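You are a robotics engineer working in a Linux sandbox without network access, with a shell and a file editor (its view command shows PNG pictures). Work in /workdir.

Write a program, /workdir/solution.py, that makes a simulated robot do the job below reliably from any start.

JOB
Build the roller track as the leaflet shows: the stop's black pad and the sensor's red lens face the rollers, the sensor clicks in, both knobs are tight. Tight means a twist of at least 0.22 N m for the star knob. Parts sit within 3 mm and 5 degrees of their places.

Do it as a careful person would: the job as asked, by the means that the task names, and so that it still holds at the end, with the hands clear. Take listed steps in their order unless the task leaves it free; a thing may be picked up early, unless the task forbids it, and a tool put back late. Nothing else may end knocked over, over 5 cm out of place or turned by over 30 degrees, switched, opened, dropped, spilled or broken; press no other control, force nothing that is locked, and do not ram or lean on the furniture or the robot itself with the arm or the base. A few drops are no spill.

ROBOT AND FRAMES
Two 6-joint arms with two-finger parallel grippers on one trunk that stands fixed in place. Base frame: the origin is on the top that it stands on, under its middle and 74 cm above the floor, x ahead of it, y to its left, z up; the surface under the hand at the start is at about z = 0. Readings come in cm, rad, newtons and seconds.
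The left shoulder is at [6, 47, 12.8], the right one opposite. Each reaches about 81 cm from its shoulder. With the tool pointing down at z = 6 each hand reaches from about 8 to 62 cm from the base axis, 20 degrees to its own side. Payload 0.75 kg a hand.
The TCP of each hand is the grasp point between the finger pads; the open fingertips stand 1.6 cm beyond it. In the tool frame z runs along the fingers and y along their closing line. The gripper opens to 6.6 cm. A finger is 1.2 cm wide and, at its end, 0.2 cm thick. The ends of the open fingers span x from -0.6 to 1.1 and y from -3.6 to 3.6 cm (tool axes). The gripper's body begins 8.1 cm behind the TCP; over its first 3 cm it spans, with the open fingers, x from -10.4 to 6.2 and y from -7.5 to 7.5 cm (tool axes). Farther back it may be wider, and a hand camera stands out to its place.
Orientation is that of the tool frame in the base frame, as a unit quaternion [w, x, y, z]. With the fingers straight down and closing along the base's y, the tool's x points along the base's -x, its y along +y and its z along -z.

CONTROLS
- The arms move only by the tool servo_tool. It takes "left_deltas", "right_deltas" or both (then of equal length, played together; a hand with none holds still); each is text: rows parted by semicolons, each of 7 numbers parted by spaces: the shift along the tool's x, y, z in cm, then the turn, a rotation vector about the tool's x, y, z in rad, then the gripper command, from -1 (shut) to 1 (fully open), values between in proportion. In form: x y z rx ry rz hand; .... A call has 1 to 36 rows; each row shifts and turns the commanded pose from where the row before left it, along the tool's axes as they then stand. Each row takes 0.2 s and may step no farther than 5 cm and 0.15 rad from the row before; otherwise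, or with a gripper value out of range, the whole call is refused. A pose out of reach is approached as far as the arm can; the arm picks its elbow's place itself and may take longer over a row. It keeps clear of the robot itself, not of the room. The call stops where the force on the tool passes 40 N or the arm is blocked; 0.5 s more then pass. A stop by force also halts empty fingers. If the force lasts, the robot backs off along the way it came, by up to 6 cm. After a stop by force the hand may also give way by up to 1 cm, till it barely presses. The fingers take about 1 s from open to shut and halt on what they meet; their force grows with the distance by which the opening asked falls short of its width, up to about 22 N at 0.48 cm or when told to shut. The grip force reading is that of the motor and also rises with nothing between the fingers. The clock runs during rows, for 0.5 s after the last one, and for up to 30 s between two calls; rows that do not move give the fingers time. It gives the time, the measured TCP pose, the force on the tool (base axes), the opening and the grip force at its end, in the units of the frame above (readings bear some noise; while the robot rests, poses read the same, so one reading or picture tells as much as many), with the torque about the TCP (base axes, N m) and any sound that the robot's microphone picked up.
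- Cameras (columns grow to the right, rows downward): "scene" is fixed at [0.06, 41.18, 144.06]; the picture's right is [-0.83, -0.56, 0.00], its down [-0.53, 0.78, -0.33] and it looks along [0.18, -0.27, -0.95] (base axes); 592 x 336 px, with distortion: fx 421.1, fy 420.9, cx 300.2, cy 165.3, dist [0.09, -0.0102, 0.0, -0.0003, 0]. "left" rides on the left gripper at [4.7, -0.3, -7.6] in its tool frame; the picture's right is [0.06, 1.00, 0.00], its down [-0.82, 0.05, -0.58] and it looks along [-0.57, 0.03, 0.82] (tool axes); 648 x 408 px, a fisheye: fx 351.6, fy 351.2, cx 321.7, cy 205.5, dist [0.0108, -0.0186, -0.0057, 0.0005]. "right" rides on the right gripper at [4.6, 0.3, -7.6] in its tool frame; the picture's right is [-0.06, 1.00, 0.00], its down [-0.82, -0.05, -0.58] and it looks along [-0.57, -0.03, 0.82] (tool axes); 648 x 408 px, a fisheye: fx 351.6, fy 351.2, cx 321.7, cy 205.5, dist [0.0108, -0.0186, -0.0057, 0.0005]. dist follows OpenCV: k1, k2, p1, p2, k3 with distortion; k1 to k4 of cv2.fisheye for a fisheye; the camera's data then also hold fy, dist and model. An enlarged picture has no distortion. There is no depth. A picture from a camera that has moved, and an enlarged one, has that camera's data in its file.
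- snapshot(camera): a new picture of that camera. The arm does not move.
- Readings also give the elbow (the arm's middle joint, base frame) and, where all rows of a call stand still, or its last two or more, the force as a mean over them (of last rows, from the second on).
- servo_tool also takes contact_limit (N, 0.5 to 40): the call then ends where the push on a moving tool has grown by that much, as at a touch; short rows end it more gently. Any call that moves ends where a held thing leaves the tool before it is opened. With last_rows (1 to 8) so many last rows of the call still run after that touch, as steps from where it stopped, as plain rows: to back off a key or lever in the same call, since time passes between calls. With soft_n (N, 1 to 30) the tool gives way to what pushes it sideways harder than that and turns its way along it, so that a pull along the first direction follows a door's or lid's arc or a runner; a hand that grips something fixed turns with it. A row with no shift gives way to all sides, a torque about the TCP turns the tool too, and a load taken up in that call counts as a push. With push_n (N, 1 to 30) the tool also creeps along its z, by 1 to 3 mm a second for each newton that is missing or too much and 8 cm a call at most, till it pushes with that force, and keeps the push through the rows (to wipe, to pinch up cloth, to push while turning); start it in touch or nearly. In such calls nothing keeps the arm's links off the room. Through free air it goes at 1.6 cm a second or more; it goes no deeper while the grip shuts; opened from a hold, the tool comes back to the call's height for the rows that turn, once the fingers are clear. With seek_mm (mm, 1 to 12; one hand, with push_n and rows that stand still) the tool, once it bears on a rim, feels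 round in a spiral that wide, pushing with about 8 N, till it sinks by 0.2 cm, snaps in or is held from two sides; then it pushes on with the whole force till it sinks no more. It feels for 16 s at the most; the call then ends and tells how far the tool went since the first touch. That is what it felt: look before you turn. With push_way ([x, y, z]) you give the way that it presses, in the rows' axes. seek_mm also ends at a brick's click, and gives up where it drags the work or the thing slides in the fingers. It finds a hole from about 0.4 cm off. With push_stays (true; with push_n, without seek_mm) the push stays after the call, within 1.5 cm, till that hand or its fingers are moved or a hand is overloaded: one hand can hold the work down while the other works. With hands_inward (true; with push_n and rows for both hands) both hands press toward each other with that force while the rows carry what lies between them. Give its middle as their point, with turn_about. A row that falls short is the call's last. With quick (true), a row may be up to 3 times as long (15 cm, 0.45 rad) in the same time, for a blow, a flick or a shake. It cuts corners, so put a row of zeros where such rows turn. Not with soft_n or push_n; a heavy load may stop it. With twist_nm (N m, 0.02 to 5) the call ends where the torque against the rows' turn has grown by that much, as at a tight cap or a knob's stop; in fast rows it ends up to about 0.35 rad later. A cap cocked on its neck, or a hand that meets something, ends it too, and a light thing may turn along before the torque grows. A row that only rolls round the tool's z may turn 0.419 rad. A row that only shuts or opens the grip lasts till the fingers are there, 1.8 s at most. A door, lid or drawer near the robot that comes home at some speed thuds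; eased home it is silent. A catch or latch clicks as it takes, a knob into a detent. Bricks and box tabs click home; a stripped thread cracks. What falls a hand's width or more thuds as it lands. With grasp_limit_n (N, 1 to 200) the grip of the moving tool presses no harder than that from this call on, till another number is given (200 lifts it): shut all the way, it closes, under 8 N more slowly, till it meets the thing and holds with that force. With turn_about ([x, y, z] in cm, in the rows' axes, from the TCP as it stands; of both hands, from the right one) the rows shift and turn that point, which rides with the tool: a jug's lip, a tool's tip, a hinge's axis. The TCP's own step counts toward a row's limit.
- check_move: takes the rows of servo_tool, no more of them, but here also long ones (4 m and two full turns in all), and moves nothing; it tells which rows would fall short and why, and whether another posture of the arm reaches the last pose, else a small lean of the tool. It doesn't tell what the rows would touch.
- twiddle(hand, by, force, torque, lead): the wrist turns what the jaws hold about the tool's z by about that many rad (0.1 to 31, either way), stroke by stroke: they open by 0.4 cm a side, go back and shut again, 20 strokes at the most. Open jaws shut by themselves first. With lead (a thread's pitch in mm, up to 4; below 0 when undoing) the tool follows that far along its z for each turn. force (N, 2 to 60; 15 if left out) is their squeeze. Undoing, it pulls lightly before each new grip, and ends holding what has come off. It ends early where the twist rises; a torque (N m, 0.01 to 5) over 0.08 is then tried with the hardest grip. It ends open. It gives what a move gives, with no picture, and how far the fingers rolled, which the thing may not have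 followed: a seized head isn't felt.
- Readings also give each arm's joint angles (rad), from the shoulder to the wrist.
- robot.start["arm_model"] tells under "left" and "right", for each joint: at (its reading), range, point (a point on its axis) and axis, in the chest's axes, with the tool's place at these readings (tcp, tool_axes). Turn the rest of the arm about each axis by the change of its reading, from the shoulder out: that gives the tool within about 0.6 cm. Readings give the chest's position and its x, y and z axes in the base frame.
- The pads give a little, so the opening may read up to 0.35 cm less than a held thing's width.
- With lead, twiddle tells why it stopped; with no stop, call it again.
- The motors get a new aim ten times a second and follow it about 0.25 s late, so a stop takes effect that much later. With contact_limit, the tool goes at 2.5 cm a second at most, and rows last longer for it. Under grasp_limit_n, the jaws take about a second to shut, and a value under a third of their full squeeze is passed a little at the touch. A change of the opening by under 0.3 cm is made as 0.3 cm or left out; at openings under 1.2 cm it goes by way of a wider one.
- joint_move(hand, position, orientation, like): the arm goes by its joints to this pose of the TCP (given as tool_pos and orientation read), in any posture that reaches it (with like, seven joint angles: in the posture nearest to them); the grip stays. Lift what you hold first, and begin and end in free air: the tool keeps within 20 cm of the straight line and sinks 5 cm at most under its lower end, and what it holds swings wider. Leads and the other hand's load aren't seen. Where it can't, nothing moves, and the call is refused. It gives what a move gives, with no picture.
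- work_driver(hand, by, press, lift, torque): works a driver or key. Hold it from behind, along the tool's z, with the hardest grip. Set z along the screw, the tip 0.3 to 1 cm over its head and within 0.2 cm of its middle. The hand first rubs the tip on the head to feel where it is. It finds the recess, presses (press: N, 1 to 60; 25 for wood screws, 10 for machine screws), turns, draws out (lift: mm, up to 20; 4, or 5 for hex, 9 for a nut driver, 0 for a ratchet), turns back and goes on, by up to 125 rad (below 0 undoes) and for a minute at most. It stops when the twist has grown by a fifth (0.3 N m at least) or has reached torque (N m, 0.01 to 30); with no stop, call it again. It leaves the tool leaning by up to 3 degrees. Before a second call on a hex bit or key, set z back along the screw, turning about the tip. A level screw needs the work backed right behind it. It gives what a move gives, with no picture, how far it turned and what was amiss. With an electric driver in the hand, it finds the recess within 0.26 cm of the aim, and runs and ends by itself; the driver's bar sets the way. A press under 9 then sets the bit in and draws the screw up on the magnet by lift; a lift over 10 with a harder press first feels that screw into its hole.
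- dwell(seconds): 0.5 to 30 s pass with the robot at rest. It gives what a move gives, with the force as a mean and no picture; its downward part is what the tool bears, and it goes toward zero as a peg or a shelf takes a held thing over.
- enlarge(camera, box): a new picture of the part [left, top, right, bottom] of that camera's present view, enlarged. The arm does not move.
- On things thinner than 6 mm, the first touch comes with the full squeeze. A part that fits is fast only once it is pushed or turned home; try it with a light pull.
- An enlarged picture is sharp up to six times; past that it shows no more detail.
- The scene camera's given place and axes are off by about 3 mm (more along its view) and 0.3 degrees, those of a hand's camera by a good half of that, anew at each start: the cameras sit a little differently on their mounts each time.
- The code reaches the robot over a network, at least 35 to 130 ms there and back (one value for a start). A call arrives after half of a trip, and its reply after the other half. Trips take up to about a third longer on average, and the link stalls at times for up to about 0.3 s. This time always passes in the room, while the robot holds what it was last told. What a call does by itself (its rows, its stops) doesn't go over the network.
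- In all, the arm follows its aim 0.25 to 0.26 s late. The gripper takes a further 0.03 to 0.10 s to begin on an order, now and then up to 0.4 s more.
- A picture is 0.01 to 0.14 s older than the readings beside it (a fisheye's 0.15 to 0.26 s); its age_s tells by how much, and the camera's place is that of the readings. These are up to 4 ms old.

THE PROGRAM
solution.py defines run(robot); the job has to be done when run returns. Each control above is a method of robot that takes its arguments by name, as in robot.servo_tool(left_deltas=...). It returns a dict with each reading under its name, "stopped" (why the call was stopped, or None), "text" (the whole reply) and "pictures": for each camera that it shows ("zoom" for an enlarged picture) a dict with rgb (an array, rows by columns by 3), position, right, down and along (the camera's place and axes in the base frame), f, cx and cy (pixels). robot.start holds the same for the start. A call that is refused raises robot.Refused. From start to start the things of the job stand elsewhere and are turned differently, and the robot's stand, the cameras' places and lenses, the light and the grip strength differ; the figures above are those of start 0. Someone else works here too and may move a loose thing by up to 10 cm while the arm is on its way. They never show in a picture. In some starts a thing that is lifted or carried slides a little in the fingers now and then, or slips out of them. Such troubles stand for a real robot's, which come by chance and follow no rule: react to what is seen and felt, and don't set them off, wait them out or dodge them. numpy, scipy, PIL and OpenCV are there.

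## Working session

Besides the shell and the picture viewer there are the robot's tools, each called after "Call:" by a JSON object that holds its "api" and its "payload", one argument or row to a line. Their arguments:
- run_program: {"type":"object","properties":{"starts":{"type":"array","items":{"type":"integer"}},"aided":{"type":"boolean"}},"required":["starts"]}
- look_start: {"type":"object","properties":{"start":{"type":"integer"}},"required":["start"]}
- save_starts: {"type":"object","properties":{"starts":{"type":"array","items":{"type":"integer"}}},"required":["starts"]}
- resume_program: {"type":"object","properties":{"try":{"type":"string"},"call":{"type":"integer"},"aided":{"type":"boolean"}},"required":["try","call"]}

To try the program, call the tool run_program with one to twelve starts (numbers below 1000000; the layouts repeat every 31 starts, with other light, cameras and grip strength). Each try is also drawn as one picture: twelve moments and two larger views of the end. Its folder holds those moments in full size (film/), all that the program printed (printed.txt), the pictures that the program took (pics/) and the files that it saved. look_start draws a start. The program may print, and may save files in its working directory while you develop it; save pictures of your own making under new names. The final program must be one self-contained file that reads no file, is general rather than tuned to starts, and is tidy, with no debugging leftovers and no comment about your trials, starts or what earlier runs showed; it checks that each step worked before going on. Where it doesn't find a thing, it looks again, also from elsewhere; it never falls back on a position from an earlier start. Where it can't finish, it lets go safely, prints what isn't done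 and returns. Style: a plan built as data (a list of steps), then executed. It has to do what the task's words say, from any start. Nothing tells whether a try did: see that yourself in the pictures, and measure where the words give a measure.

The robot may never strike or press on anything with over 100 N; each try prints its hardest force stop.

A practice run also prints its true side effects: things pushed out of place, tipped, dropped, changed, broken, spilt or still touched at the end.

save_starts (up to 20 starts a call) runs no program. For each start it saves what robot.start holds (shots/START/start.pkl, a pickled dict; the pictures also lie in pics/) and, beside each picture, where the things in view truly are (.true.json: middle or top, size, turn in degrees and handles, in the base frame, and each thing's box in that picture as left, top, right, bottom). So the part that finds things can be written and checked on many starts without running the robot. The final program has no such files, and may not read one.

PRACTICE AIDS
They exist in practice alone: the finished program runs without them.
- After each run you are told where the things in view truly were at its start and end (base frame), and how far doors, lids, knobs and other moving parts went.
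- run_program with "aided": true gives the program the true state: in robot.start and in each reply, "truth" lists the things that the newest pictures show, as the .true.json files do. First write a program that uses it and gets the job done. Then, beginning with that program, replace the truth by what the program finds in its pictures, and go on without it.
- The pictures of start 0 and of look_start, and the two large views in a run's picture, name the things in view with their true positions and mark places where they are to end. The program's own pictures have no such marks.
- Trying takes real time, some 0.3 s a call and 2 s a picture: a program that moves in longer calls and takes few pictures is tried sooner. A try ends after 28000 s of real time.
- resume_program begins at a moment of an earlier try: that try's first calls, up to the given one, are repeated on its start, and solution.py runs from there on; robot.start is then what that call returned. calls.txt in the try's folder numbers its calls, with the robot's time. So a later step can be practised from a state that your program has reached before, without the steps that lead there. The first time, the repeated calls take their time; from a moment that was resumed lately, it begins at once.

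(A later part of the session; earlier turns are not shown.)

```bash
cd /workdir && cat src/c_vision.py src/d_belief.py
```

```text
# --------------------------------------------------------------------------------------
# Pictures, and fitting shapes to the edges in them
# --------------------------------------------------------------------------------------

# The mix of red, green and blue in which a surface is brighter than what is around it.
FEATURES = {"top": (1.0, 0, 0), "wood": (1.0, 0, -0.7), "yellow": (0.5, 0.5, -1.0),
            "red": (1.0, -1.0, 0), "blue": (-0.5, -1.0, 1.5), "dark": (-0.3, -0.7, 0), "black": (0.6, -1.4, 0),
            "paper": (0.5, 0.3, 0.2), "bench": (-1.5, 1.5, 0), "any": (0, 0, 0)}


class View:
    """A picture with the camera that took it, which must not have moved since."""

    def __init__(self, picture, camera):
        self.camera, self.rgb = camera, np.asarray(picture["rgb"])[..., :3]
        self.focus = np.array([picture["f"], picture.get("fy", picture["f"])])
        self.centre = np.array([picture["cx"], picture["cy"]], float)
        self.fisheye = picture.get("model") == "fisheye"
        self.dist = list(picture.get("dist", np.zeros(5)))
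        self.size = np.array(self.rgb.shape[1::-1])
        self.image = cv2.GaussianBlur(self.rgb.astype(np.float32), (0, 0), 0.7)

    def pixels(self, X):
        """Where points given in the camera's axes show in the picture."""
        k = self.dist
        if self.fisheye:
            r = np.hypot(X[..., 0], X[..., 1]) + 1e-9
            t = np.minimum(np.arctan2(r, X[..., 2]), 1.2)
            t2 = t * t
            u = X[..., :2] * (t * (1 + t2 * (k[0] + t2 * (k[1] + t2 * (k[2] + t2 * k[3])))) / r)[..., None]
        else:
            u = X[..., :2] / np.maximum(X[..., 2:], 1e-3)
            r2 = np.minimum((u * u).sum(-1, keepdims=True), 3.0)
            u = u * (1 + r2 * (k[0] + r2 * k[1]))
        return u * self.focus + self.centre

    def inside(self, pixels, margin=3):
        return ((pixels > margin) & (pixels < self.size - 1 - margin)).all(axis=-1)

    def project(self, points):
        """Where points in the room show in the picture."""
        return self.pixels(apply(inverse(self.camera.pose), points))

    def shows(self, points, margin=3):
        return (apply(inverse(self.camera.pose), points)[:, 2] > 1) & self.inside(self.project(points), margin)

    def slopes(self, blur):
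        """How the colours change along the columns and the rows, per width of the blur."""
        soft = cv2.GaussianBlur(self.image, (0, 0), 0.55 * blur)
        return [cv2.Sobel(soft, cv2.CV_32F, *d, borderType=cv2.BORDER_REPLICATE) * (blur / 8) for d in ((1, 0), (0, 1))]

    def colours(self, pixels):
        shape = pixels.shape[:-1]
        grid = pixels.astype(np.float32).reshape(shape[0], -1, 2)
        found = cv2.remap(self.image, grid[..., 0], grid[..., 1], cv2.INTER_LINEAR, borderMode=cv2.BORDER_REPLICATE)
        return found.reshape(shape + (3,))


class Edges:
    """The edge points of a shape that show in a view, and the way across each of them."""

    def __init__(self, view, shape, in_camera, blockers, up, cropped=True):
        eye = inverse(in_camera)[:3, 3]
        sight = unit(eye - shape.at)
        see_a, see_b = (shape.a * sight).sum(1), (shape.b * sight).sum(1)
        rank_a = np.where(see_a > 0.08, shape.a @ up, -9)
        rank_b = np.where(see_b > 0.08, shape.b @ up, -9)
        outline = (see_a > 0) != (see_b > 0)
        first = np.where(outline, see_a > 0, rank_a > rank_b)[:, None]
        face, other = np.where(first, shape.a, shape.b), np.where(first, shape.b, shape.a)
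        level = face @ up > 0.9
        keep = outline | (shape.sharp & level & (np.minimum(see_a, see_b) > 0))
        keep &= (shape.looks != "top") | level
        for looks in ("dark", "black"):
            dark = np.flatnonzero(keep & (shape.looks == looks))
            behind = shape.at[dark] + 0.03 * unit(shape.a + shape.b)[dark] - 6 * sight[dark]
            keep[dark] = outline[dark] & ~shape.blocks(behind, eye, looks)
        X = apply(in_camera, shape.at)
        keep &= (X[:, 2] > 0.3 * np.linalg.norm(X, axis=1)) & (view.inside(view.pixels(X)) | (not cropped))
        index = np.flatnonzero(keep)
        index = index[~shape.blocks(shape.at[index], eye)]
        index = index[~hidden(X[index], np.zeros(3), blockers)]
        looks = np.where(~outline & np.isin(shape.looks, ("yellow", "red", "blue")), "any", shape.looks)
        self.view, self.at, self.looks = view, shape.at[index], looks[index]
        X, R = X[index], in_camera[:3, :3]
        self.pixels = view.pixels(X)
        step = view.pixels(X + 0.01 * shape.along[index] @ R.T) - self.pixels
        self.across = unit(step[:, ::-1] * [1, -1])
        inward = np.where(shape.sharp[index, None], np.cross(face[index], shape.along[index]), -face[index])
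        inward *= np.where(shape.sharp[index], -np.sign((inward * other[index]).sum(1)), 1)[:, None]
        side = ((view.pixels(X + 0.01 * inward @ R.T) - self.pixels) * self.across).sum(1)
        self.across *= (np.sign(side) * np.where(shape.hole[index], -1, 1))[:, None]
        self.share = np.minimum(np.linalg.norm(step, axis=1) * 100 * shape.length[index] / 5, 1.5)
        self.play = np.hypot(1.2, 0.025 * view.focus[0] / np.linalg.norm(X, axis=1))      # pixels that it may be off
        self.mix = np.array([FEATURES[name] for name in self.looks]).reshape(-1, 3)

    def __len__(self):
        return len(self.at)

    def contrast(self, change):
        """How well changes of colour across the edges suit their looks."""
        signed = (change * self.mix[:, None]).sum(-1)
        return np.where((self.looks == "any")[:, None], np.linalg.norm(change, axis=-1) * 0.6, signed)

    def search(self, reach):
        """For each point the nearest clear edge: how far across it lies, and its strength."""
        steps = np.arange(-reach - 2, reach + 2.1, 0.5)
        line = self.view.colours(self.pixels[:, None] + steps[:, None] * self.across[:, None])
        strength = self.contrast((line[:, 4:] - line[:, :-4]) / 2)
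        middle, places = strength[:, 1:-1], steps[3:-3]
        peak = (middle >= strength[:, :-2]) & (middle > strength[:, 2:]) & (middle > 2.5)
        merit = np.where(peak, np.sqrt(np.abs(middle)) * np.exp(-0.5 * (places / reach) ** 2), 0)
        best, each = merit.argmax(1), np.arange(len(self))
        a, b, c = (strength[each, best + k] for k in range(3))
        offset = places[best] + 0.25 * (a - c) / np.minimum(a - 2 * b + c, -1e-6)
        found = merit[each, best] > 0
        return np.where(found, offset, 0), np.where(found, b, 0)


class Fit:
    """Brings the bodies' edges onto those in a view, by moving the bodies and the camera.

    A body is a shape with its pose in the room. The covariance is that of the camera's pose and
    of each body's, all in their own axes. `others` stand still and `riders` move with the camera;
    both only hide what lies behind them.
    """

    def __init__(self, view, camera, bodies, covariance, others=(), riders=()):
        self.view, self.others, self.riders = view, list(others), list(riders)
        self.shapes = [shape for shape, _ in bodies]
        self.start = [camera] + [place for _, place in bodies]
        sizes, ways = np.linalg.eigh(covariance)
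        self.root = (ways * np.sqrt(np.abs(sizes)))[:, sizes > 1e-10]
        self.x = np.zeros(self.root.shape[1])
        self.information = np.eye(len(self.x))

    @property
    def poses(self):
        """The camera's pose, then the bodies'."""
        steps = (self.root @ self.x).reshape(-1, 6)
        return [T @ nudge(step) for T, step in zip(self.start, steps)]

    @property
    def covariance(self):
        return self.root @ np.linalg.solve(self.information, self.root.T)

    def edges(self):
        """Yields each body's edges, and how their pixels move with the unknowns."""
        camera, *places = self.poses
        seen = [(shape, inverse(camera) @ T) for shape, T in list(zip(self.shapes, places)) + self.others] + self.riders
        for k, (shape, T) in enumerate(seen[:len(places)]):
            edges = Edges(self.view, shape, T, seen[:k] + seen[k + 1:], places[k][2, :3])
            if len(edges):
                X = apply(T, edges.at)
                slope = np.stack([(self.view.pixels(X + d) - edges.pixels) * 1e3 for d in np.eye(3) * 1e-3], -1)
                own = slope @ T[:3, :3]
                J = np.dstack([own, np.cross(edges.at[:, None], own)]) @ self.root[6 * k + 6:6 * k + 12]
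                yield k, edges, J - np.dstack([slope, np.cross(X[:, None], slope)]) @ self.root[:6]

    def refine(self, reaches):
        for reach in reaches:
            rows = [(np.einsum("ni,nij->nj", e.across, J), *e.search(reach), e.share) for _, e, J in self.edges()]
            if not rows:
                break
            J, offset, strength, share = map(np.concatenate, zip(*rows))
            base = 0.5 * share * np.minimum(strength / 10, 1)
            step = np.zeros(len(self.x))
            for width in np.geomspace(reach, max(0.8, reach / 5), 5):
                weight = base / (1 + ((offset - J @ step) / width) ** 2) ** 2
                self.information = (J.T * weight) @ J + np.eye(len(step))
                step = np.linalg.solve(self.information, J.T @ (weight * offset) - self.x)
            self.x = self.x + step
        return self.rate()

    def rate(self):
        """Notes for each body how much edge should show, and what share of it does."""
        self.shown, met = np.full(len(self.shapes), 1e-6), np.zeros(len(self.shapes))
        for k, edges, _ in self.edges():
            offset, strength = edges.search(3)
            self.shown[k] += edges.share.sum()
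            met[k] += edges.share @ (np.minimum(strength / 5, 1) * np.exp(-0.5 * (offset / edges.play) ** 2))
        self.match = met / self.shown
        self.score = met.sum() - 0.4 * self.shown.sum() - 0.5 * self.x @ self.x
        return self

    def guesses(self, count):
        """The most promising values of the unknowns, from a grid over their main effects."""
        view, parts = self.view, [(e, J) for _, e, J in self.edges()]
        if not parts:
            return []
        pixels, across, mix, share = (np.concatenate([getattr(e, n) for e, _ in parts])
                                      for n in ("pixels", "across", "mix", "share"))
        J = np.concatenate([J for _, J in parts])
        pick = np.searchsorted(np.cumsum(share), (np.arange(160) + 0.5) / 160 * share.sum())
        pixels, across, mix, J = pixels[pick], across[pick], mix[pick], J[pick]
        _, sizes, ways = np.linalg.svd(J.reshape(-1, J.shape[2]) / np.sqrt(len(J)), full_matrices=False)
        sizes, ways, pitch = sizes[:4], ways[:4], 2.5
        while np.prod(2 * (3 * sizes // pitch) + 1) > 30000:
            pitch *= 1.1
        axes = [np.arange(-n, n + 1) * pitch / (s + 1e-9) for s in sizes for n in [3 * s // pitch]]
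        grid = np.stack(np.meshgrid(*axes), -1).reshape(-1, len(sizes))
        grid = grid[(grid ** 2).sum(1) < 13] @ ways
        slopes = view.slopes(pitch)
        merit = -0.5 * (grid ** 2).sum(1)
        for p, n, m, j in zip(pixels, across, mix, J):
            at = p + grid @ j.T
            col, row = np.clip(at + 0.5, 0, view.size - 1).astype(int).T
            value = edge_strength([s[row, col] for s in slopes], n, m)
            merit += np.where(view.inside(at), np.clip(value / 25, -0.3, 1), 0.15)
        best = []
        while len(best) < count and merit.max() > -np.inf:
            best.append(grid[merit.argmax()])
            merit[np.linalg.norm((grid - best[-1]) @ ways.T * sizes, axis=1) < 2.2 * pitch] = -np.inf
        return [self.x + step for step in best if np.linalg.norm(step @ ways.T * sizes) > 2]

    def solve(self, count=3):
        tries = []
        for x in [self.x] + self.guesses(count):
            self.x = x
            tries.append((self.refine((7, 5, 3)).score, self.x))
        self.x = max(tries, key=lambda t: t[0])[1]
        return self.refine((4, 2.5, 2.5))


def edge_strength(slopes, across, mix):
    """How clearly the slopes of colour show an edge with that way across it and that mix."""
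    change, aside = (slopes[0] * a + slopes[1] * b for a, b in (across, (across[1], -across[0])))
    if np.any(mix):
        return change @ mix - 0.7 * np.abs(aside @ mix)
    return 0.4 * (np.linalg.norm(change, axis=-1) - np.linalg.norm(aside, axis=-1))


def likeness(colours, bench, tint):
    """How well colours suit a tint, from 0 to 1."""
    ratio = np.log((colours + 10) / (bench + 10))
    hue = np.hypot(ratio[..., 0] - ratio[..., 1] - tint[0], ratio[..., 2] - ratio[..., 1] - tint[1])
    return np.exp(-0.5 * (hue / (0.05 + 0.35 * np.hypot(*tint[:2]))) ** 2 - 0.5 * ((ratio[..., 1] - tint[2]) / 0.45) ** 2)


class Sweep:
    """Searches a stretch of the bench, in one view, for the edges and the colour of a kind."""

    def __init__(self, view, low, high, blockers):
        self.view, self.in_room, self.eye, self.blockers = view, inverse(view.camera.pose), view.camera.pose[:3, 3], blockers
        self.low, self.high = np.array(low, float), np.array(high, float)
        self.middle = np.r_[(self.low + self.high) / 2, 0]

    def layer(self, height, pitch, pad):
        """The pixels of a level grid, and which of them are in view."""
        xs, ys = (np.arange(a - pad * pitch, b + (pad + 0.5) * pitch, pitch) for a, b in zip(self.low, self.high))
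        points = np.stack(np.meshgrid(xs, ys, [height], indexing="ij"), -1)[:, :, 0]
        X = apply(self.in_room, points)
        pixels, coarse = self.view.pixels(X).astype(np.float32), points[1::3, 1::3]
        covered = hidden(coarse.reshape(-1, 3), self.eye, self.blockers).reshape(coarse.shape[:2])
        covered = cv2.resize(covered.astype(np.uint8), (len(ys), len(xs)), interpolation=cv2.INTER_NEAREST)
        return pixels, self.view.inside(pixels) & (X[..., 2] > 1) & (covered == 0)

    def samples(self, kind, placing):
        """The points by which a placing is rated, with what is looked for there and its weight."""
        edges = Edges(self.view, kind.shape, self.in_room @ shifted(placing, self.middle), [], placing[2, :3], cropped=False)
        pick = np.searchsorted(np.cumsum(edges.share), (np.arange(80) + 0.5) / 80 * edges.share.sum()) if len(edges) else []
        points = apply(placing, edges.at)
        x, y = (((self.view.pixels(apply(self.in_room, points + self.middle + d)) - edges.pixels) * edges.across).sum(1)
                for d in np.eye(3)[:2] * 0.01)
        for k in pick:
            yield points[k], (edges.looks[k], round(np.arctan2(y[k], x[k]) * 8 / np.pi) % 16 * np.pi / 8), 0.65 / 80
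        for point in apply(placing, kind.core) if kind.tint else ():
            yield point, None, 0.35 / len(kind.core)

    def best(self, kind, placings, count):
        """The best poses, each with its merit, from shifting the placings over the stretch."""
        pitch = 0.3 if kind.shape.radius < 5 else 0.5
        pad = int((np.linalg.norm(kind.shape.at, axis=1).max() + 3) / pitch)
        slopes = self.view.slopes(max(1.0, pitch * self.view.focus[0] / np.linalg.norm(self.middle - self.eye)))
        layer = functools.cache(lambda height: self.layer(height, pitch, pad))
        pixels, shown = layer(0)
        if shown.sum() < 100:
            return []
        bench = np.median(self.view.colours(pixels)[shown], axis=0)

        @functools.cache
        def texture(height):
            pixels = layer(height)[0]
            return [cv2.remap(s, pixels, None, cv2.INTER_LINEAR) for s in slopes], np.gradient(pixels, axis=(0, 1))

        @functools.cache
        def rating(height, sought):
            pixels, shown = layer(height)
            if sought is None:
                value = likeness(self.view.colours(pixels), bench, kind.tint)
            else:
                (looks, way), (local, (by_x, by_y)) = sought, texture(height)
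                along = unit(float(np.sin(way)) * by_x - float(np.cos(way)) * by_y)
                value = edge_strength(local, (along[..., 1:], -along[..., :1]), np.float32(FEATURES[looks]))
                value = np.maximum(value / (np.abs(value) + 4), -0.2)
            return (100 * np.where(shown, value, 0.15)).astype(np.int8)

        rows, cols = np.subtract(shown.shape, 2 * pad)
        top, choice = np.full((rows, cols), -1, np.float32), np.zeros((rows, cols), int)
        for k, placing in enumerate(placings):
            total = np.zeros_like(top)
            for (x, y, z), sought, weight in self.samples(kind, placing):
                i, j = pad + round(x / pitch), pad + round(y / pitch)
                total += rating(round(z / 0.6) * 0.6, sought)[i:i + rows, j:j + cols] * np.float32(weight / 100)
            choice[total > top], top = k, np.maximum(top, total)
        found = []
        for _ in range(count):
            i, j = np.unravel_index(top.argmax(), top.shape)
            found.append((top[i, j], shifted(placings[choice[i, j]], np.r_[self.low + pitch * np.array([i, j]), 0])))
            cv2.circle(top, (int(j), int(i)), int((2 + kind.shape.radius / 4) / pitch), -1.0, -1)
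        return found


# --------------------------------------------------------------------------------------
# What is believed about where things are, and how surely
# --------------------------------------------------------------------------------------

class Setback(Exception):
    """Something did not go as planned; the step may be tried again."""


class Belief:
    """A Kalman filter over the errors of the arms, the cameras and the things, six numbers each."""

    def __init__(self):
        self.covariance, self.entries = np.zeros((0, 0)), []

    def add(self, owner, name, spread=np.zeros(6)):
        """Takes on the owner's attribute of that name: a pose, or six plain numbers."""
        span = slice(len(self.covariance), len(self.covariance) + 6)
        self.covariance = block_diag(self.covariance, np.diag(np.square(spread)))
        self.entries.append((owner, name))
        return span

    def rows(self, span):
        return np.eye(len(self.covariance))[span]

    def fade(self, span, keep, added):
        self.covariance[span] *= keep
        self.covariance[:, span] *= keep
        self.covariance[span, span] += added

    def absorb(self, fit, slopes):
        gain = self.covariance @ slopes.T @ (fit.root / (fit.root ** 2).sum(0))
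        self.covariance -= gain @ (np.eye(len(fit.x)) - np.linalg.inv(fit.information)) @ gain.T
        for (owner, name), step in zip(self.entries, (gain @ fit.x).reshape(-1, 6)):
            value = getattr(owner, name)
            if value is not None:
                setattr(owner, name, value @ nudge(step) if value.ndim == 2 else value + step)

    def save(self):
        return self.covariance.copy(), [getattr(*entry) for entry in self.entries]

    def restore(self, saved):
        self.covariance = saved[0].copy()
        for entry, value in zip(self.entries, saved[1]):
            setattr(*entry, value)


class Thing:
    """A thing with its pose: in the room, or on a base (a hand or another thing) that carries it."""

    def __init__(self, belief, kind):
        self.belief, self.kind, self.base, self.local = belief, kind, None, None
        self.span = belief.add(self, "local")
        self.last = None                        # where it was when it got lost
        self.fitted, self.tries = False, 0
        self.failed = []                        # the arms and grasps that did not get hold of it
        self.turned, self.arm = 0.0, None       # how far a knob is screwed on, and by which arm

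    @property
    def found(self):
        return self.local is not None and (self.base is None or self.base.found)

    @property
    def pose(self):
        return self.base.pose @ self.local if self.base else self.local

    @property
    def body(self):
        return self.kind.shape, self.pose

    @property
    def centre(self):
        return apply(self.pose, self.kind.shape.centre)

    def slopes(self):
        """How the error of its pose depends on the belief's unknowns."""
        own = self.belief.rows(self.span)
        return own + adjoint(inverse(self.local)) @ self.base.slopes() if self.base else own

    def put(self, place, spread, base=None):
        """Takes the thing to be at a new place, which is given in the base's axes."""
        self.base, self.local = base, place
        self.belief.fade(self.span, 0, 0)
        self.loosen(spread)

    def loosen(self, spread):
        """Adds doubt: shifts along the base's axes and turns about them."""
        ways = np.kron(np.eye(2), self.local[:3, :3].T) * spread
        if self.kind in ROLLERS:
            ways[4] = 0
        self.belief.fade(self.span, 1, ways @ ways.T)

    def turn(self, mix_up):
        """Takes the thing to lie the other way round."""
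        self.local, covariance, carry = self.local @ mix_up, self.belief.covariance, adjoint(inverse(mix_up))
        covariance[self.span] = carry @ covariance[self.span]
        covariance[:, self.span] = covariance[:, self.span] @ carry.T

    def level(self, rest):
        """Its pose, if it lay exactly as the resting pose has it, shifted and turned about the vertical."""
        stand = self.local @ inverse(rest)
        return flat(*stand[:2, 3], heading(stand)) @ rest

    def lose(self):
        self.base = self.local = None


def on_bench(shift, degrees):
    """The doubt about a thing that lies flat."""
    return np.array([shift, shift, 0.01, 0.001, 0.001, degrees * DEG])


class Camera(Thing):
    """The scene camera, or the one on an arm; that one learns how it sits from the fingers in its picture."""

    def __init__(self, belief, name, picture, arm=None):
        super().__init__(belief, None)
        self.name, self.lens = name, View(picture, self)
        if arm:
            spread = block_diag(np.diag(np.r_[np.full(3, 0.15), np.full(3, 0.003)] ** 2), np.zeros((12, 12)))
            fit = Fit(self.lens, MOUNTS[name], fingers(arm.gap), spread).solve()
            self.put(fit.poses[0], np.r_[0.03, 0.02, 0.04, np.full(3, 0.1 * DEG)], arm)
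            belief.fade(self.span, 1, fit.covariance[:6, :6])
        else:
            axes = Rotation.from_matrix(np.array([picture["right"], picture["down"], picture["along"]]).T).as_matrix()
            self.put(pose(picture["position"], axes), np.r_[0.4, 0.4, 0.7, np.full(3, 0.35 * DEG)])

    @property
    def riders(self):
        return [(shape, inverse(self.local) @ T) for shape, T in fingers(self.base.gap)] if self.base else []
```

```bash
cd /workdir && cat src/e_arm.py
```

```text
# --------------------------------------------------------------------------------------
# The arms
# --------------------------------------------------------------------------------------

SIDES = {"left": 1, "right": -1}
LOWEST = np.array([-1.2, -0.6, 0.3, -2.0, 0.3, -2.9])       # the joints' range that is used
HIGHEST = np.array([1.75, 1.19, 2.75, 2.0, 2.12, 2.9])
STRETCH = 60.25                                             # from the shoulder to the wrist, at most
BEND = np.r_[np.full(3, 0.06), np.full(3, 0.12 * DEG)]      # what the joints' offsets leave unexplained
STIFFNESS = 100.0 * np.array([80, 330, 200, 33, 100, 8])    # of the joints, in N cm for each rad
DOWN = np.diag([-1.0, 1.0, -1.0])


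def shoulder(side):
    return np.array([6, 47 * side, 12.8])


def links(side, q):
    """The poses of the upper arm, the forearm and the tool."""
    upper = pose(shoulder(side), rot_z(-side * q[0]) @ rot_y(q[1]))
    fore = upper @ pose((6, 0, 30), rot_y(q[2]))
    return upper, fore, fore @ pose((0, 0, 30), rot_z(-side * q[3]) @ rot_y(q[4]) @ rot_z(-side * q[5])) @ pose((0, 0, 20))


def forward(side, q):
    return links(side, q)[2]


def jacobian(side, q):
    T = forward(side, q)
    return np.array([difference(T, forward(side, q + d)) * 1e4 for d in np.eye(6) * 1e-4]).T


def wrist(side, T):
    """Where the wrist is, seen from the shoulder, for one or many poses of the tool."""
    return T[..., :3, 3] - 20 * T[..., :3, 2] - shoulder(side)


def joints(side, T):
    """The joint angles for one or many poses of the tool; out of reach, the elbow is straight."""
    w, upper, kink = wrist(side, T), np.hypot(6, 30), np.arctan2(6, 30)
    bend = np.arccos(np.clip(((w ** 2).sum(-1) - upper ** 2 - 900) / (60 * upper), -1, 1))
    swing = np.arctan2(w[..., 1], w[..., 0])
    lean = (np.arctan2(np.hypot(w[..., 0], w[..., 1]), w[..., 2])
            - np.arctan2(30 * np.sin(bend), upper + 30 * np.cos(bend)) - kink)
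    (s, c), (sp, cp) = ((np.sin(a), np.cos(a)) for a in (swing, lean + bend + kink))
    M = np.stack([c * cp, s * cp, -sp, -s, c, 0 * c, c * sp, s * sp, cp], -1).reshape(T.shape[:-2] + (3, 3)) @ T[..., :3, :3]
    return np.stack([-side * swing, lean, bend + kink, -side * np.arctan2(M[..., 1, 2], M[..., 0, 2]),
                     np.arccos(np.clip(M[..., 2, 2], -1, 1)), -side * np.arctan2(M[..., 2, 1], -M[..., 2, 0])], -1)


def text(rows):
    return ";".join(" ".join(f"{value:.5f}" for value in row) for row in rows)


class Arm:
    """An arm with its hand and camera. Poses and joint angles are true ones unless called read."""

    found = True

    def __init__(self, name, belief, call, start):
        self.name, self.side, self.belief, self.call = name, SIDES[name], belief, call
        self.offsets, self.bend = np.zeros(6), np.zeros(6)
        self.offset_span = belief.add(self, "offsets", np.array([1.8, 0.9, 0.9, 3.2, 3.2, 3.2]) * DEG)
        self.bend_span = belief.add(self, "bend", BEND)
        # A joint comes to rest short of its command by its sag, and by its friction in the way it moved.
        self.sag = np.array([0.04, -0.57, 0.2, 0.07, -0.15, -0.22]) * DEG
        self.friction = np.array([0.3, 0.83, 0.25, 0.17, 0.15, 0.37]) * DEG
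        self.read, self.held, self.opening = None, None, WIDE
        self.update(start)
        self.aim, self.aim_known = self.read, False
        self.camera = Camera(belief, name, start["pictures"][name], self)

    def update(self, reply):
        """Takes in new readings."""
        q = np.delete(reply[self.name + "_joint angles"], 2)
        miss = np.array(reply[self.name + "_tool_pos"]) - forward(self.side, q)[:3, 3]
        q += np.linalg.pinv(forward(self.side, q)[:3, :3] @ jacobian(self.side, q)[:3], 0.05) @ miss
        if self.read is not None:
            keep = np.exp(-np.linalg.norm(q - self.read) / 1.5)
            self.belief.fade(self.bend_span, keep, np.diag((1 - keep ** 2) * BEND ** 2))
            self.bend = self.bend * keep
        self.read, self.gap = q, reply[self.name + "_finger_gap"]
        self.force, self.torque = (np.array(reply[self.name + key]) for key in ("_wrist_force", "_ft_torque"))

    def hold(self, thing, place, spread):
        thing.put(place, spread, self)
        self.held = thing

    # What follows from the readings

    @property
    def q(self):
        return self.read + self.offsets

    @property
    def pose(self):
        return forward(self.side, self.q) @ nudge(self.bend)

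    def slopes(self):
        return jacobian(self.side, self.q) @ self.belief.rows(self.offset_span) + self.belief.rows(self.bend_span)

    def joints(self, tools):
        return joints(self.side, tools @ inverse(nudge(self.bend)))

    def bodies(self):
        upper, fore, tool = links(self.side, self.q)
        return ([(LINK, upper), (LINK, upper @ pose((5, 0, 0))), (LINK, fore), (HAND, tool)]
                + [(shape, tool @ T) for shape, T in fingers(self.gap)])

    def balls(self, tools):
        """The middles of balls that cover the elbow and the forearm, for many poses of the tool."""
        q = self.joints(tools)
        out = np.c_[np.cos(q[:, 0]), -self.side * np.sin(q[:, 0]), np.zeros(len(q))]
        s, c = np.sin(q[:, 1:2]), np.cos(q[:, 1:2])
        back, elbow = ((29 * s + x * c) * out + (29 * c - x * s) * UP for x in (0, 6))
        forearm = [elbow + share * (wrist(self.side, tools) - elbow) for share in (0, 0.2, 0.4, 0.6, 0.8)]
        return shoulder(self.side) + np.stack([back] + forearm, 1)

    def strain(self, tools):
        """How awkward poses of the tool are; infinite where the arm does not get there."""
        q, stretch = self.joints(tools), np.linalg.norm(wrist(self.side, tools), axis=-1)
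        read, tilt = q - self.offsets, np.arccos(np.clip(-tools[..., 2, 2], -1, 1))
        cost = ((tilt / 0.35) ** 2 + (np.maximum(stretch - 56.5, 0) / 2) ** 2 + (q[..., 3] / 0.7) ** 2
                + (np.maximum(np.abs(read[..., 5]) - 2.2, 0) / 0.4) ** 2 + (np.maximum(read[..., 4] - 1.9, 0) / 0.15) ** 2
                + (np.minimum(q[..., 1], 0) / 0.2) ** 2 + (np.minimum(read[..., 4] - 0.7, 0) / 0.15) ** 2)
        return np.where((read > LOWEST).all(-1) & (read < HIGHEST).all(-1) & (stretch < STRETCH), cost, np.inf)

    def within_reach(self, tool, stretch=STRETCH - 0.2):
        """The pose, drawn level toward the shoulder as far as the arm needs it."""
        w = wrist(self.side, tool)
        excess = np.hypot(*w[:2]) - np.sqrt(max(stretch ** 2 - w[2] ** 2, 100))
        return shifted(tool, -max(excess, 0) * unit(w * [1, 1, 0]))

    # Moving

    def servo(self, rows, **options):
        reply = self.call("servo_tool", **{self.name + "_deltas": text(rows)}, **options)
        reply["cut short"] = reply["stopped"] or "out of reach" in reply["text"] and "out of reach"
        if reply["cut short"] or "push_n" in options:
            # After a stop, or a motion that the robot steered by itself, the command can only be guessed.
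            self.aim, self.aim_known = self.read + self.sag, False
        return reply

    def command(self, aims, **options):
        """Commands one set of read joint angles after another: in one row each, where that is not too long."""
        rows = []
        for a, b in zip([self.aim] + aims, aims):
            lengths = np.linalg.norm(difference(forward(self.side, a), forward(self.side, b)).reshape(2, 3), axis=1)
            count = int((lengths / (4.5, 0.145 if np.abs(b - a)[:5].max() > 1e-9 else 0.4)).max()) + 1
            rows += list(np.linspace(a, b, count + 1)[1:])
        for start in range(0, len(rows), 36):
            tools = [forward(self.side, q) for q in [self.aim] + rows[start:start + 36]]
            reply = self.servo([np.r_[difference(A, B), self.grip] for A, B in zip(tools, tools[1:])], **options)
            if reply["cut short"]:
                break
            self.aim = rows[start:start + 36][-1]
        return reply

    def feel_for_hole(self, force, width):
        """Pushes straight down and feels round in a spiral so many mm wide."""
        way = (-self.pose[2, :3]).round(4).tolist()
        self.servo([np.r_[np.zeros(6), self.grip]] * 2, push_n=force, push_way=way, seek_mm=width)

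    def bear_down(self, force, aside):
        """Adds about so much to the fingertips' push and shifts them aside.

        The joints' give is allowed for, so that the push goes straight down.
        """
        push, J = -force * self.pose[2, :3], jacobian(self.side, self.read)
        step = J.T @ np.r_[push, np.cross((0, 0, TIP), push)] / STIFFNESS
        step += np.linalg.solve(J, np.r_[aside @ self.pose[:3, :3], 0, 0, 0])
        return self.command([self.aim + share * step for share in (0.5, 1, 1)])

    def take_aim(self):
        """Gives the arm its present pose as a command, so that what it aims at is known again."""
        tool = forward(self.side, self.read)
        self.aim, self.aim_known = self.read, True
        with contextlib.suppress(Setback):
            self.call("joint_move", hand=self.name, position=tool[:3, 3].tolist(), like=np.insert(self.read, 2, 0).tolist(),
                      orientation=np.roll(Rotation.from_matrix(tool[:3, :3]).as_quat(), 1).tolist())

    @property
    def grip(self):
        return 2 * self.opening / WIDE - 1

    def set_opening(self, opening):
        if opening != self.opening:
            self.opening = opening
            self.servo([np.r_[np.zeros(6), self.grip]] * 2)

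    def follow(self, path, free=True, **options):
        """Moves through joint angles, with the commands ahead of them by each joint's lag.

        In free air, what the joints then lack refines their lags, and a stop is a setback.
        """
        slack, last, way, run, aims = self.aim - self.read, self.read, np.zeros(6), np.zeros(6), []
        for q in np.array(path) - self.offsets:
            step = q - last
            run, way = np.where(step * way > 0, run, 0) + np.abs(step), np.where(step != 0, np.sign(step), way)
            slack = slack + np.minimum(np.abs(step) / (0.04 * DEG), 1) * (self.sag + way * self.friction - slack)
            aims.append(q + slack)
            last = q
        reply = self.command(aims, **options)
        DEV.moved(self, last, way, run, free, reply)  #D
        if self.held and self.gap < 0.5:
            raise Setback(f"the {self.held.kind.name} has slipped out")
        if free and reply["cut short"]:
            raise Setback(f"the {self.name} arm was stopped: {reply['cut short']}")
        if free and self.aim_known:
            lack = np.clip(last - self.read, -0.6 * DEG, 0.6 * DEG) * (run > 0.1 * DEG)
            self.sag = self.sag + 0.45 * lack
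            self.friction = np.maximum(self.friction + 0.12 * way * lack, 0)
        return reply

    def leg(self, start, goal):
        """Joint angles from one pose to another: along a straight line if that is short, else by the joints."""
        way, a, b = difference(start, goal), self.joints(start), self.joints(goal)
        shares = np.linspace(0, 1, int(np.abs((b - a) * (40, 40, 30, 15, 15, 10)).max()) + 5)
        if np.linalg.norm(way[:3]) < 20 and np.abs(b - a)[3:].max() < 0.6:
            return self.joints(np.array([start @ nudge(way * share) for share in shares]))
        return a + np.outer(shares, b - a)

    def swing(self, legs):
        """Moves along the legs, gently off and on in each."""
        path = []
        for leg in legs:
            tools = [forward(self.side, q) for q in leg]
            steps = np.array([difference(A, B) for A, B in zip(tools, tools[1:])]).reshape(-1, 2, 3)
            gone = np.r_[0, np.cumsum((np.linalg.norm(steps, axis=2) / (3.2, 0.11)).max(axis=1) + 1e-6)]
            pieces = int(1.5 * gone[-1] / 32) + 1
            for k in range(pieces):
                marks = gone[-1] * (k + eased(int(1.5 * gone[-1] / pieces) + 3)) / pieces
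                if len(path) + len(marks) > 36:
                    self.follow(path)
                    path = []
                path += list(np.array([np.interp(marks, gone, angles) for angles in leg.T]).T)
        self.follow(path)

    def line(self, tool, step=0.8, free=True):
        """Moves straight, by about `step` a row."""
        start = self.pose
        way = difference(start, tool)
        count = min(int(max(np.linalg.norm(way[:3]) / step, np.linalg.norm(way[3:]) / 0.04)) + 2, 36)
        return self.follow([self.joints(start @ nudge(way * share)) for share in eased(count)], free)

    def roll(self, angle, step=0.14, **options):
        """Turns the hand about its axis, and returns how far it got; whatever push there is stays."""
        start, angles = self.q, np.linspace(0, angle, int(abs(angle) / step) + 2)[1:]
        self.follow(start - np.outer(angles, np.eye(6)[5] * self.side), free=False, **options)
        return self.side * (start - self.q)[5]

    def settle(self, tool, points, tolerance, tries=6):
        """Corrects the pose till the points, given in the tool's axes, are where they belong."""
        def miss(T):
            return np.linalg.norm((apply(T, points) - apply(tool, points)) * (1, 1, 0.4), axis=1).max()

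        choices = np.array(list(itertools.product((0, 1), repeat=6)))[1:]
        for _ in range(tries):
            if miss(self.pose) < tolerance:
                break
            lack = self.joints(tool) - self.q
            targets = self.q + choices * lack
            merits = [miss(forward(self.side, q) @ nudge(self.bend)) for q in targets] + 0.012 * choices.sum(1)
            target = targets[merits.argmin()]
            self.follow(list(np.linspace(self.q, target, int(np.abs(target - self.q).sum() / 0.08) + 2)[1:]) + [target])
        DEV.log("settled %.2f" % miss(self.pose))  #D


def eased(count):
    shares = np.arange(1, count + 1) / count
    return shares ** 2 * (3 - 2 * shares)
```

```bash
cd /workdir && cat src/f_cell.py
```

```text
# --------------------------------------------------------------------------------------
# The work cell: looking, finding things, and getting about
# --------------------------------------------------------------------------------------

KIT = [FRAME, CRADLE, CRADLE, *[BRAKE] * 2, *[STEEL] * 4, LEAFLET, BENCH, GUIDE, GUIDE, STOP, SENSOR, KNOB, KNOB]
ANYWHERE = (6, -72), (76, 72)
STRETCHES = {FRAME: ((10, -28), (52, 28)), LEAFLET: ((50, -30), (85, 30)), BENCH: ((62, -95), (100, -50))}
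SHAKE = np.diag(np.r_[np.full(3, 0.02), np.full(3, 0.04 * DEG)] ** 2)      # of a camera, from picture to picture
SIGHT = rot_y(-22 * DEG) @ UP       # a line of sight of the hand's camera that the fingers leave free

HEIGHTS = (0, 1.5, 3, 4.5)          # at which a fallen part is looked for

Sighting = collections.namedtuple("Sighting", "score shown match belief")
Guess = collections.namedtuple("Guess", "place covariance score shown met", defaults=(0, 0, 0))


class Cell:
    def __init__(self, robot):
        self.robot, self.belief, self.resting = robot, Belief(), True
        self.arms = [Arm(name, self.belief, self.call, robot.start) for name in SIDES]
        self.scene = Camera(self.belief, "scene", robot.start["pictures"]["scene"])
        self.things = [Thing(self.belief, kind) for kind in KIT]
        self.frame, self.sounds = self.things[0], ""

    def call(self, name, **arguments):
        try:
            reply = getattr(self.robot, name)(**arguments)
        except self.robot.Refused as refusal:
            raise Setback(f"{name} was refused: {refusal}") from refusal
        DEV.called(self, name, arguments, reply)  #D
        if "left_tool_pos" in reply:
            self.resting = name == "dwell"
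            self.sounds += "".join(line for line in reply["text"].splitlines() if line.startswith("heard"))
            for arm in self.arms:
                arm.update(reply)
        return reply

    def other(self, arm):
        return self.arms[1 - self.arms.index(arm)]

    def standing(self, without=()):
        """The things that have been found and are not in a hand."""
        return [t for t in self.things if t.found and t.base not in self.arms and t not in without]

    def missing(self):
        return [t for t in self.things if t.local is None]

    def obstacles(self, without=()):
        return [(TOP, pose()), (TRUNK, pose())] + [t.body for t in self.standing(without)]

    # Looking

    def picture(self, camera, around=None):
        """A new view from the camera; given points in the room, the part around them, enlarged."""
        if not self.resting:
            self.call("dwell", seconds=0.5)
        if around is None:
            return View(self.call("snapshot", camera=camera.name)["pictures"][camera.name], camera)
        size, pixels = camera.lens.size, camera.lens.project(around)
        half = np.clip(np.ptp(pixels, axis=0) / 2 + 12, size / 12, size / 2)
        middle = np.clip((pixels.max(0) + pixels.min(0)) / 2, half, size - half)
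        corners = [int(value) for value in np.r_[middle - half, middle + half]]
        return View(self.call("enlarge", camera=camera.name, box=corners)["pictures"]["zoom"], camera)

    def all_round(self, arm, thing):
        """Views of a thing that is near a hand: from that hand, from above and from the other hand."""
        around = np.vstack([self.outline([thing]), thing.centre + box((-4, 4), (-4, 4), (-2,))])
        return [self.picture(arm.camera), self.picture(self.scene, around), self.picture(self.other(arm).camera, around)]

    def blockers(self, camera, without=(), own_fingers=True):
        """All that may hide something from the camera."""
        bodies = [t.body for t in self.things if t.found and t not in without and t.kind is not BENCH]
        bodies += [(TRUNK, pose())] + [body for arm in self.arms if arm is not camera.base for body in arm.bodies()]
        return bodies + [(shape, camera.pose @ T) for shape, T in camera.riders if own_fingers]

    def in_sight(self, view, points, without=()):
        return view.shows(points) & ~hidden(points, view.camera.pose[:3, 3], self.blockers(view.camera, without))

    def fit(self, view, things):
        camera = view.camera
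        slopes = np.vstack([node.slopes() for node in [camera] + things])
        spread = slopes @ self.belief.covariance @ slopes.T
        spread[:6, :6] += SHAKE
        others = self.blockers(camera, things, own_fingers=False)
        return Fit(view, camera.pose, [t.body for t in things], spread, others, camera.riders), slopes

    def learn(self, views, things, guesses=3):
        """Corrects the belief by one view after another, leaving out the things that do not fit in each."""
        score, shown, met = 0, [], []
        for view in views:
            fit, slopes = self.fit(view, things)
            score += fit.solve(guesses).score
            shown, met = shown + [fit.shown], met + [fit.shown * fit.match]
            DEV.fitted(self, view.camera, things, fit, "w" * (guesses > 3))  #D
            seen = [t for t, match, length in zip(things, fit.match, fit.shown) if length > 5 and match >= 0.5]
            if 0 < len(seen) < (fit.shown > 5).sum():
                fit, slopes = self.fit(view, seen)
                fit.solve(8)
            if seen:
                self.belief.absorb(fit, slopes)
        return Sighting(score, np.sum(shown, axis=0), np.sum(met, axis=0) / np.sum(shown, axis=0), self.belief.save())

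    def measure(self, views, things, strays=()):
        """Learns from the things that the views show. Returns those, and those that are clearly gone.

        `strays` pairs things with how far they may have been moved; that is believed only where it
        fits all the views together clearly better.
        """
        before, best = self.belief.save(), self.learn(views, things)
        for thing, spread in strays:
            k = things.index(thing)
            for order in [views, views[::-1]][:len(views)]:
                if best.match[k] < 0.8 and best.shown[k] > 20:
                    self.belief.restore(before)
                    thing.loosen(spread)
                    wide = self.learn(order, things, 8)
                    DEV.log("stray?", thing.kind.name, "%.2f -> %.2f, %.1f -> %.1f" % (best.match[k], wide.match[k], best.score, wide.score))  #D
                    if wide.match[k] > max(best.match[k] + 0.08, 0.65) and wide.score > best.score + 10 + 0.06 * best.shown[k]:
                        DEV.log("STRAY", thing.kind.name, "%.2f -> %.2f, %.1f -> %.1f" % (best.match[k], wide.match[k], best.score, wide.score))  #D
                        best = wide
        self.belief.restore(best.belief)
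        return ([t for t, match, shown in zip(things, best.match, best.shown) if shown > 5 and match >= 0.5],
                [t for t, match, shown in zip(things, best.match, best.shown) if shown > 40 and match < 0.3])

    def sort_out(self, view, thing):
        """Settles which way round a thing lies, and returns the fit of that way."""
        fits = []
        for mix_up in [pose()] + thing.kind.mix_ups:
            fit, _ = self.fit(view, [thing])
            fit.start[1], fit.root = fit.start[1] @ mix_up, block_diag(np.eye(6), adjoint(inverse(mix_up))) @ fit.root
            fits.append((fit.solve(), mix_up))
        fit, mix_up = max(fits, key=lambda pair: pair[0].score)
        if len(fits) > 1: DEV.log("sort", thing.kind.name, ["%.1f/%.2f" % (f.score, f.match[0]) for f, _ in fits])  #D
        thing.turn(mix_up)
        return fit

    def track(self):
        """The frame, and those of the parts on it whose edges tell well where it is."""
        return [self.frame] + [t for t in self.things if t.fitted and t.kind in (STOP, GUIDE)]

    def outline(self, things):
        return np.vstack([apply(t.pose, t.kind.skin) for t in things])

    # Finding

    def bench_colour(self, view):
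        points = box(range(8, 70, 3), range(-60, 61, 3), (0,))
        points = points[self.in_sight(view, points)]
        return np.median(view.colours(view.project(points)), axis=0) if len(points) else np.full(3, 100.0)

    def roller_sort(self, view, roller):
        """Tells by its brightness which sort a roller is; None if too little of it shows."""
        core = apply(roller.pose, roller.kind.core)
        core = core[self.in_sight(view, core, [roller])]
        if len(core) < 10:
            return None
        shade = (np.median(view.colours(view.project(core))[:, 1]) + 10) / (self.bench_colour(view)[1] + 10)
        DEV.log("shade %.2f" % shade)  #D
        return STEEL if shade > 0.62 else BRAKE

    def sweep(self, view, kind, stretch, rests, heights, count):
        """Yields promising poses of a thing of the kind, each with the doubt about it."""
        placings = [flat(0, 0, yaw * DEG, height) @ rest for rest in rests for height in heights for yaw in kind.yaws]
        fallen, degrees = len(heights) > 1, min(40 / kind.shape.radius, 12)
        for merit, place in Sweep(view, *stretch, self.blockers(view.camera)).best(kind, placings, count):
            DEV.log("sweep", view.camera.name, kind.name, "%.2f" % merit, place[:3, 3])  #D
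            if merit > (0.2 if not kind.tint else 0.35 if fallen else 0.5):
                yield place, on_bench(0.8, degrees) + fallen * np.r_[0, 0, 0.8, np.full(2, max(degrees, 6) * DEG), 0]

    def candidates(self, view, kind, stretch, fallen):
        """Yields places where a thing of the kind may be: a pose, the doubt about it, and the base it is given on."""
        if kind in ROLLERS:
            for cradle, bed in itertools.product([t for t in self.standing() if t.kind is CRADLE], CRADLE_BEDS):
                yield bed, np.r_[0.08, 0.3, 0.03, 0.003, 0, 0.008], cradle
        if fallen or kind not in ROLLERS:
            ways = (kind.rests, HEIGHTS) if fallen else (kind.rests[:1], HEIGHTS[:1])
            for place, spread in self.sweep(view, kind, stretch or STRETCHES.get(kind, ANYWHERE), *ways, 4):
                yield place, spread, None

    def seek(self, view, things, stretch=None, eager=False):
        """Looks in a view for things whose places are unknown, and makes sure of each in an enlarged picture.

        An eager look asks for less, and allows for parts that have fallen.
        """
        zoom = None
        for kind in dict.fromkeys(t.kind for t in things):
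            wanted = [t for t in things if t.kind is kind and not t.found]
            for place, spread, base in self.candidates(view, kind, stretch, eager and bool(kind.grasps)) if wanted else ():
                thing, others = wanted[0], self.obstacles()
                thing.put(place, spread, base)
                if kind.tint:
                    outline = self.outline([base or thing])
                    shown = self.in_sight(view, outline, [base, thing] + [t for t in self.things if base and t.base is base])
                    if (distance(apply(thing.pose, kind.core), others).min() < -0.5 * eager or shown.mean() < 0.55 - 0.2 * eager
                            or kind in ROLLERS and self.roller_sort(view, thing) is not kind):
                        thing.lose()
                        continue
                    if not (zoom and zoom.shows(outline, 12).all()):
                        zoom = self.picture(view.camera, outline)
                fit = self.sort_out(zoom if kind.tint else view, thing)
                if (fit.match[0] > 0.72 - 0.1 * eager and fit.shown[0] > 12 and self.measure([fit.view], [thing])[0]
                        and (not kind.tint or distance(apply(thing.pose, kind.core), others).min() > -0.2)):
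                    thing.last = thing.centre if eager and kind.grasps else None
                    wanted.remove(thing)
                    if not wanted:
                        break
                else:
                    DEV.fitted(self, view.camera, [thing], fit, "no")  #D
                    thing.lose()

    def vantages(self, targets):
        """Yields the scene camera, then the hands' cameras as they look at one target after another on their sides."""
        for arm in self.arms:
            self.park(arm)
        yield self.scene
        for x, y in targets:
            for arm in self.arms:
                self.park(self.other(arm))
                self.view_from(arm, np.array([x, y * arm.side, 0]), 44, pitch=-10)
                yield arm.camera
        yield self.scene

    def search(self, things, targets=((32, 31), (50, 32), (52, 8), (32, 48), (30, 5))):
        """Looks from one place after another till the things are found; the second time round it asks for less."""
        for eager in (False, True):
            for camera in self.vantages(targets):
                self.seek(self.picture(camera), things, eager=eager)
                if all(t.found for t in things):
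                    return
        DEV.log("NOT FOUND", [t.kind.name for t in things if not t.found])  #D

    # Getting about

    def clearance(self, arm, tools, gap, without=(), loaded=True, far=8.5):
        """How much room the arm, the hand and what it holds have at each of the poses."""
        tools, (points, radii) = np.array(tools), hand_balls(gap)
        if arm.held and loaded:
            points = np.vstack([points, apply(arm.held.local, arm.held.kind.skin)])
        radii = np.r_[radii, np.zeros(len(points) - len(radii)), np.full(6, 6.0)]
        bodies = self.obstacles(without) + (self.other(arm).bodies() if loaded else [])
        return (distance(np.hstack([apply(tools, points), arm.balls(tools)]), bodies, far) - radii).min(axis=1)

    def travel(self, arm, goal):
        """Takes the hand to a pose by the lowest way that keeps clear of everything."""
        if not np.isfinite(arm.strain(goal)):
            raise Setback(f"the {arm.name} hand cannot get there")
        if not arm.aim_known:
            arm.take_aim()
        routes = []
        for height, stretch in ((0, 0), (8, 59), (12, 59), (16, 58), (20, 56), (12, 53), (24, 52), (24, 45), (30, 50)):
            vias = [arm.within_reach(raised(T, max(height - T[2, 3], 0)), stretch) for T in (arm.pose, goal) if height]
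            vias = [forward(arm.side, np.clip(arm.joints(T), LOWEST + arm.offsets, HIGHEST + arm.offsets)) for T in vias]
            stations = [arm.pose] + [T @ nudge(arm.bend) for T in vias] + [goal]
            legs = [arm.leg(a, b) for a, b in zip(stations, stations[1:]) if np.abs(a - b).max() > 1e-3 or b is goal]
            tools = np.array([forward(arm.side, q) for q in np.vstack(legs)]) @ nudge(arm.bend)
            room, tips = self.clearance(arm, tools, arm.opening or arm.gap), apply(tools, box((-8, 8), (0,), (0,)))
            gone = np.r_[0, np.cumsum(np.linalg.norm(np.diff(tips, axis=0), axis=2).max(axis=1))]
            needed = np.minimum(np.minimum(room[0] + 0.2 * gone, room[-1] + 0.2 * (gone[-1] - gone)) - 0.15, 2)
            least = np.minimum(np.minimum(room[0] + 0.02 * gone, room[-1] + 0.02 * (gone[-1] - gone)) - 0.15, 0.5)
            routes.append(((room - least).min() >= 0, (room - needed).min(), legs))
            if routes[-1][1] >= 0:
                break
        passable, _, legs = max(routes, key=lambda route: route[:2])
        DEV.log("travel", arm.name, goal[:3, 3], "routes", np.array([r[1] for r in routes]), "%.2f %.2f" % (room[0], room[-1]))  #D
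        if not passable:
            raise Setback(f"the {arm.name} hand has no clear way")
        arm.swing(legs)

    def hover(self, arm, tool, back=0.0, up=0.0):
        """Takes the hand about so far back from a pose and so far above it. Tells whether there was room."""
        for share in (1, 0.8, 1.3, 0.6, 1.7, 0.4, 0.2):
            goal = arm.within_reach(raised(tool @ pose((0, 0, -back * share)), up * share))
            if np.isfinite(arm.strain(goal)) and self.clearance(arm, [goal], arm.opening or arm.gap)[0] > 0.4:
                self.travel(arm, goal)
                return True
        return False

    def view_from(self, arm, target, away, yaw=0, pitch=0):
        """Brings the hand's camera about so far from a point, facing it, and tells whether there was room.

        Its yaw counts from straight outward.
        """
        outward = np.arctan2(*(target - shoulder(arm.side))[1::-1])
        choices = np.array(list(itertools.product(range(-120, 121, 20), range(-20, 41, 10), (1, 0.8, 1.25))))
        tools = []
        for aside, tilt, scale in choices:
            R = rot_z(outward + aside * DEG) @ rot_y(-tilt * DEG) @ DOWN
            tools.append(pose(target - R @ (away * scale * SIGHT + arm.camera.local[:3, 3]), R))
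        costs = 0.2 * arm.strain(np.array(tools)) + (((choices - (yaw, pitch, 1)) / (40, 15, 0.15)) ** 2).sum(1)
        for k in np.argsort(costs)[:min(np.isfinite(costs).sum(), 60)]:
            if self.clearance(arm, [tools[k]], WIDE)[0] > 2:
                self.travel(arm, tools[k])
                return True
        return False

    def park(self, arm):
        """Takes the hand out of the way, with its camera facing the middle of the bench."""
        place = pose((33, 45 * arm.side, 22), rot_z(-arm.side * 92 * DEG) @ rot_y(-10 * DEG) @ DOWN)
        if np.abs(arm.joints(place) - arm.q).max() > 0.15:
            self.travel(arm, place)

    def find_frame(self):
        if not self.frame.found:
            self.search([self.frame], ((30, 0), (26, 6), (34, -6)))
        if not self.frame.found:
            raise Setback("the frame is not to be seen")

    def survey(self):
        """Finds the frame, learns the arms' errors by looking at it from several sides, and finds the rest."""
        self.find_frame()
        for arm in self.arms:
            for away, yaw, pitch in ((38, 0, -10), (28, 70, 0), (28, -70, 0), (24, 0, 10)):
                self.view_from(arm, self.frame.centre, away, yaw, pitch)
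                view = self.picture(arm.camera)
                if yaw > 0:
                    self.sort_out(view, self.frame)
                self.measure([view], [self.frame])
            self.park(arm)
        self.search(self.missing())

    def miss(self, thing):
        """Notes that a thing is no longer where it was."""
        for lost in [t for t in self.things if t.found and t.base is thing and thing is not self.frame] + [thing]:
            lost.last, lost.turned = lost.centre, 0.0
            lost.lose()

    def weigh(self, view, thing, guess):
        """A guess at a thing's pose, corrected by one more view."""
        thing.put(guess.place, np.zeros(6))
        self.belief.fade(thing.span, 1, guess.covariance)
        fit = self.fit(view, [thing])[0].solve()
        thing.lose()
        return Guess(fit.poses[1], fit.covariance[6:, 6:], guess.score + fit.score,
                     guess.shown + fit.shown[0], guess.met + fit.shown[0] * fit.match[0])

    def guess(self, view, thing, place, spread):
        """Guesses at a thing's pose: one for each way round that it may lie at a place."""
        for mix_up in [pose()] + thing.kind.mix_ups:
            thing.put(place @ mix_up, spread)
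            yield self.weigh(view, thing, Guess(thing.pose, self.belief.covariance[thing.span, thing.span].copy()))

    def examine(self, arm, thing):
        """Settles how a part lies that has been glimpsed, by weighing all that it could be from three sides."""
        kind, glimpse, centre, guesses, views = thing.kind, thing.pose, thing.centre, [], 0
        around, stretch = np.vstack([self.outline([thing]), centre + box(*[(-3, 3)] * 3)]), (centre[:2] - 4, centre[:2] + 4)
        thing.lose()
        for yaw, pitch in ((0, -10), (70, 20), (-70, 20), (0, 35), (120, 10), (-120, 10)):
            if views == 3 or not self.view_from(arm, centre, 20 + kind.shape.radius, yaw, pitch):
                continue
            view = self.picture(arm.camera, around)
            if self.in_sight(view, apply(glimpse, kind.skin)).mean() < 0.4:
                continue
            places = [] if guesses else [(glimpse, on_bench(0.3, 2))] + [
                found for rest in kind.rests for found in self.sweep(view, kind, stretch, [rest], HEIGHTS, 1)]
            guesses = [self.weigh(view, thing, guess) for guess in guesses]
            guesses += [guess for found in places for guess in self.guess(view, thing, *found)]
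            guesses, views = sorted(guesses, key=lambda guess: -guess.score)[:12], views + 1
            DEV.guessed(self, view, thing, guesses)  #D
        for guess in guesses if views > 1 else ():
            room = distance(apply(guess.place, kind.shape.at), self.obstacles()).min()
            if guess.met > 0.65 * guess.shown and abs(room) < 0.6:
                thing.put(guess.place, on_bench(0.3, 2) + np.r_[0, 0, 0.05, 0.01, 0.01, 0])
                for level in [thing.level(rest) for rest in kind.rests]:
                    if np.abs(apply(level, kind.skin) - self.outline([thing])).max() < 0.3:
                        thing.put(level, on_bench(0.3, 2))
                return

    def look_around(self, thing):
        """Looks for a thing near where it was last, from one side after another."""
        place = thing.last
        for arm in sorted(self.arms, key=lambda a: np.linalg.norm(shoulder(a.side) - place)):
            self.park(self.other(arm))
            arm.set_opening(0 if arm.held else WIDE)
            for away, yaw, pitch in ((32, 0, -10), (26, 70, 10), (26, -70, 10)):
                if not thing.found and self.view_from(arm, place * (1, 1, 0), away, yaw, pitch):
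                    self.seek(self.picture(arm.camera), [thing], (place[:2] - 18, place[:2] + 18), eager=True)
                if thing.found and thing.kind.grasps:
                    self.examine(arm, thing)
                if thing.found:
                    return

    def look_for_lost(self):
        """Looks for what has got lost, or has been glimpsed only once: first near there, then everywhere."""
        for thing in [t for t in self.things if t.last is not None]:
            self.look_around(thing)
            if not thing.found:
                self.search([thing])
                if thing.found and thing.last is not None:
                    self.look_around(thing)
            thing.last = None
```

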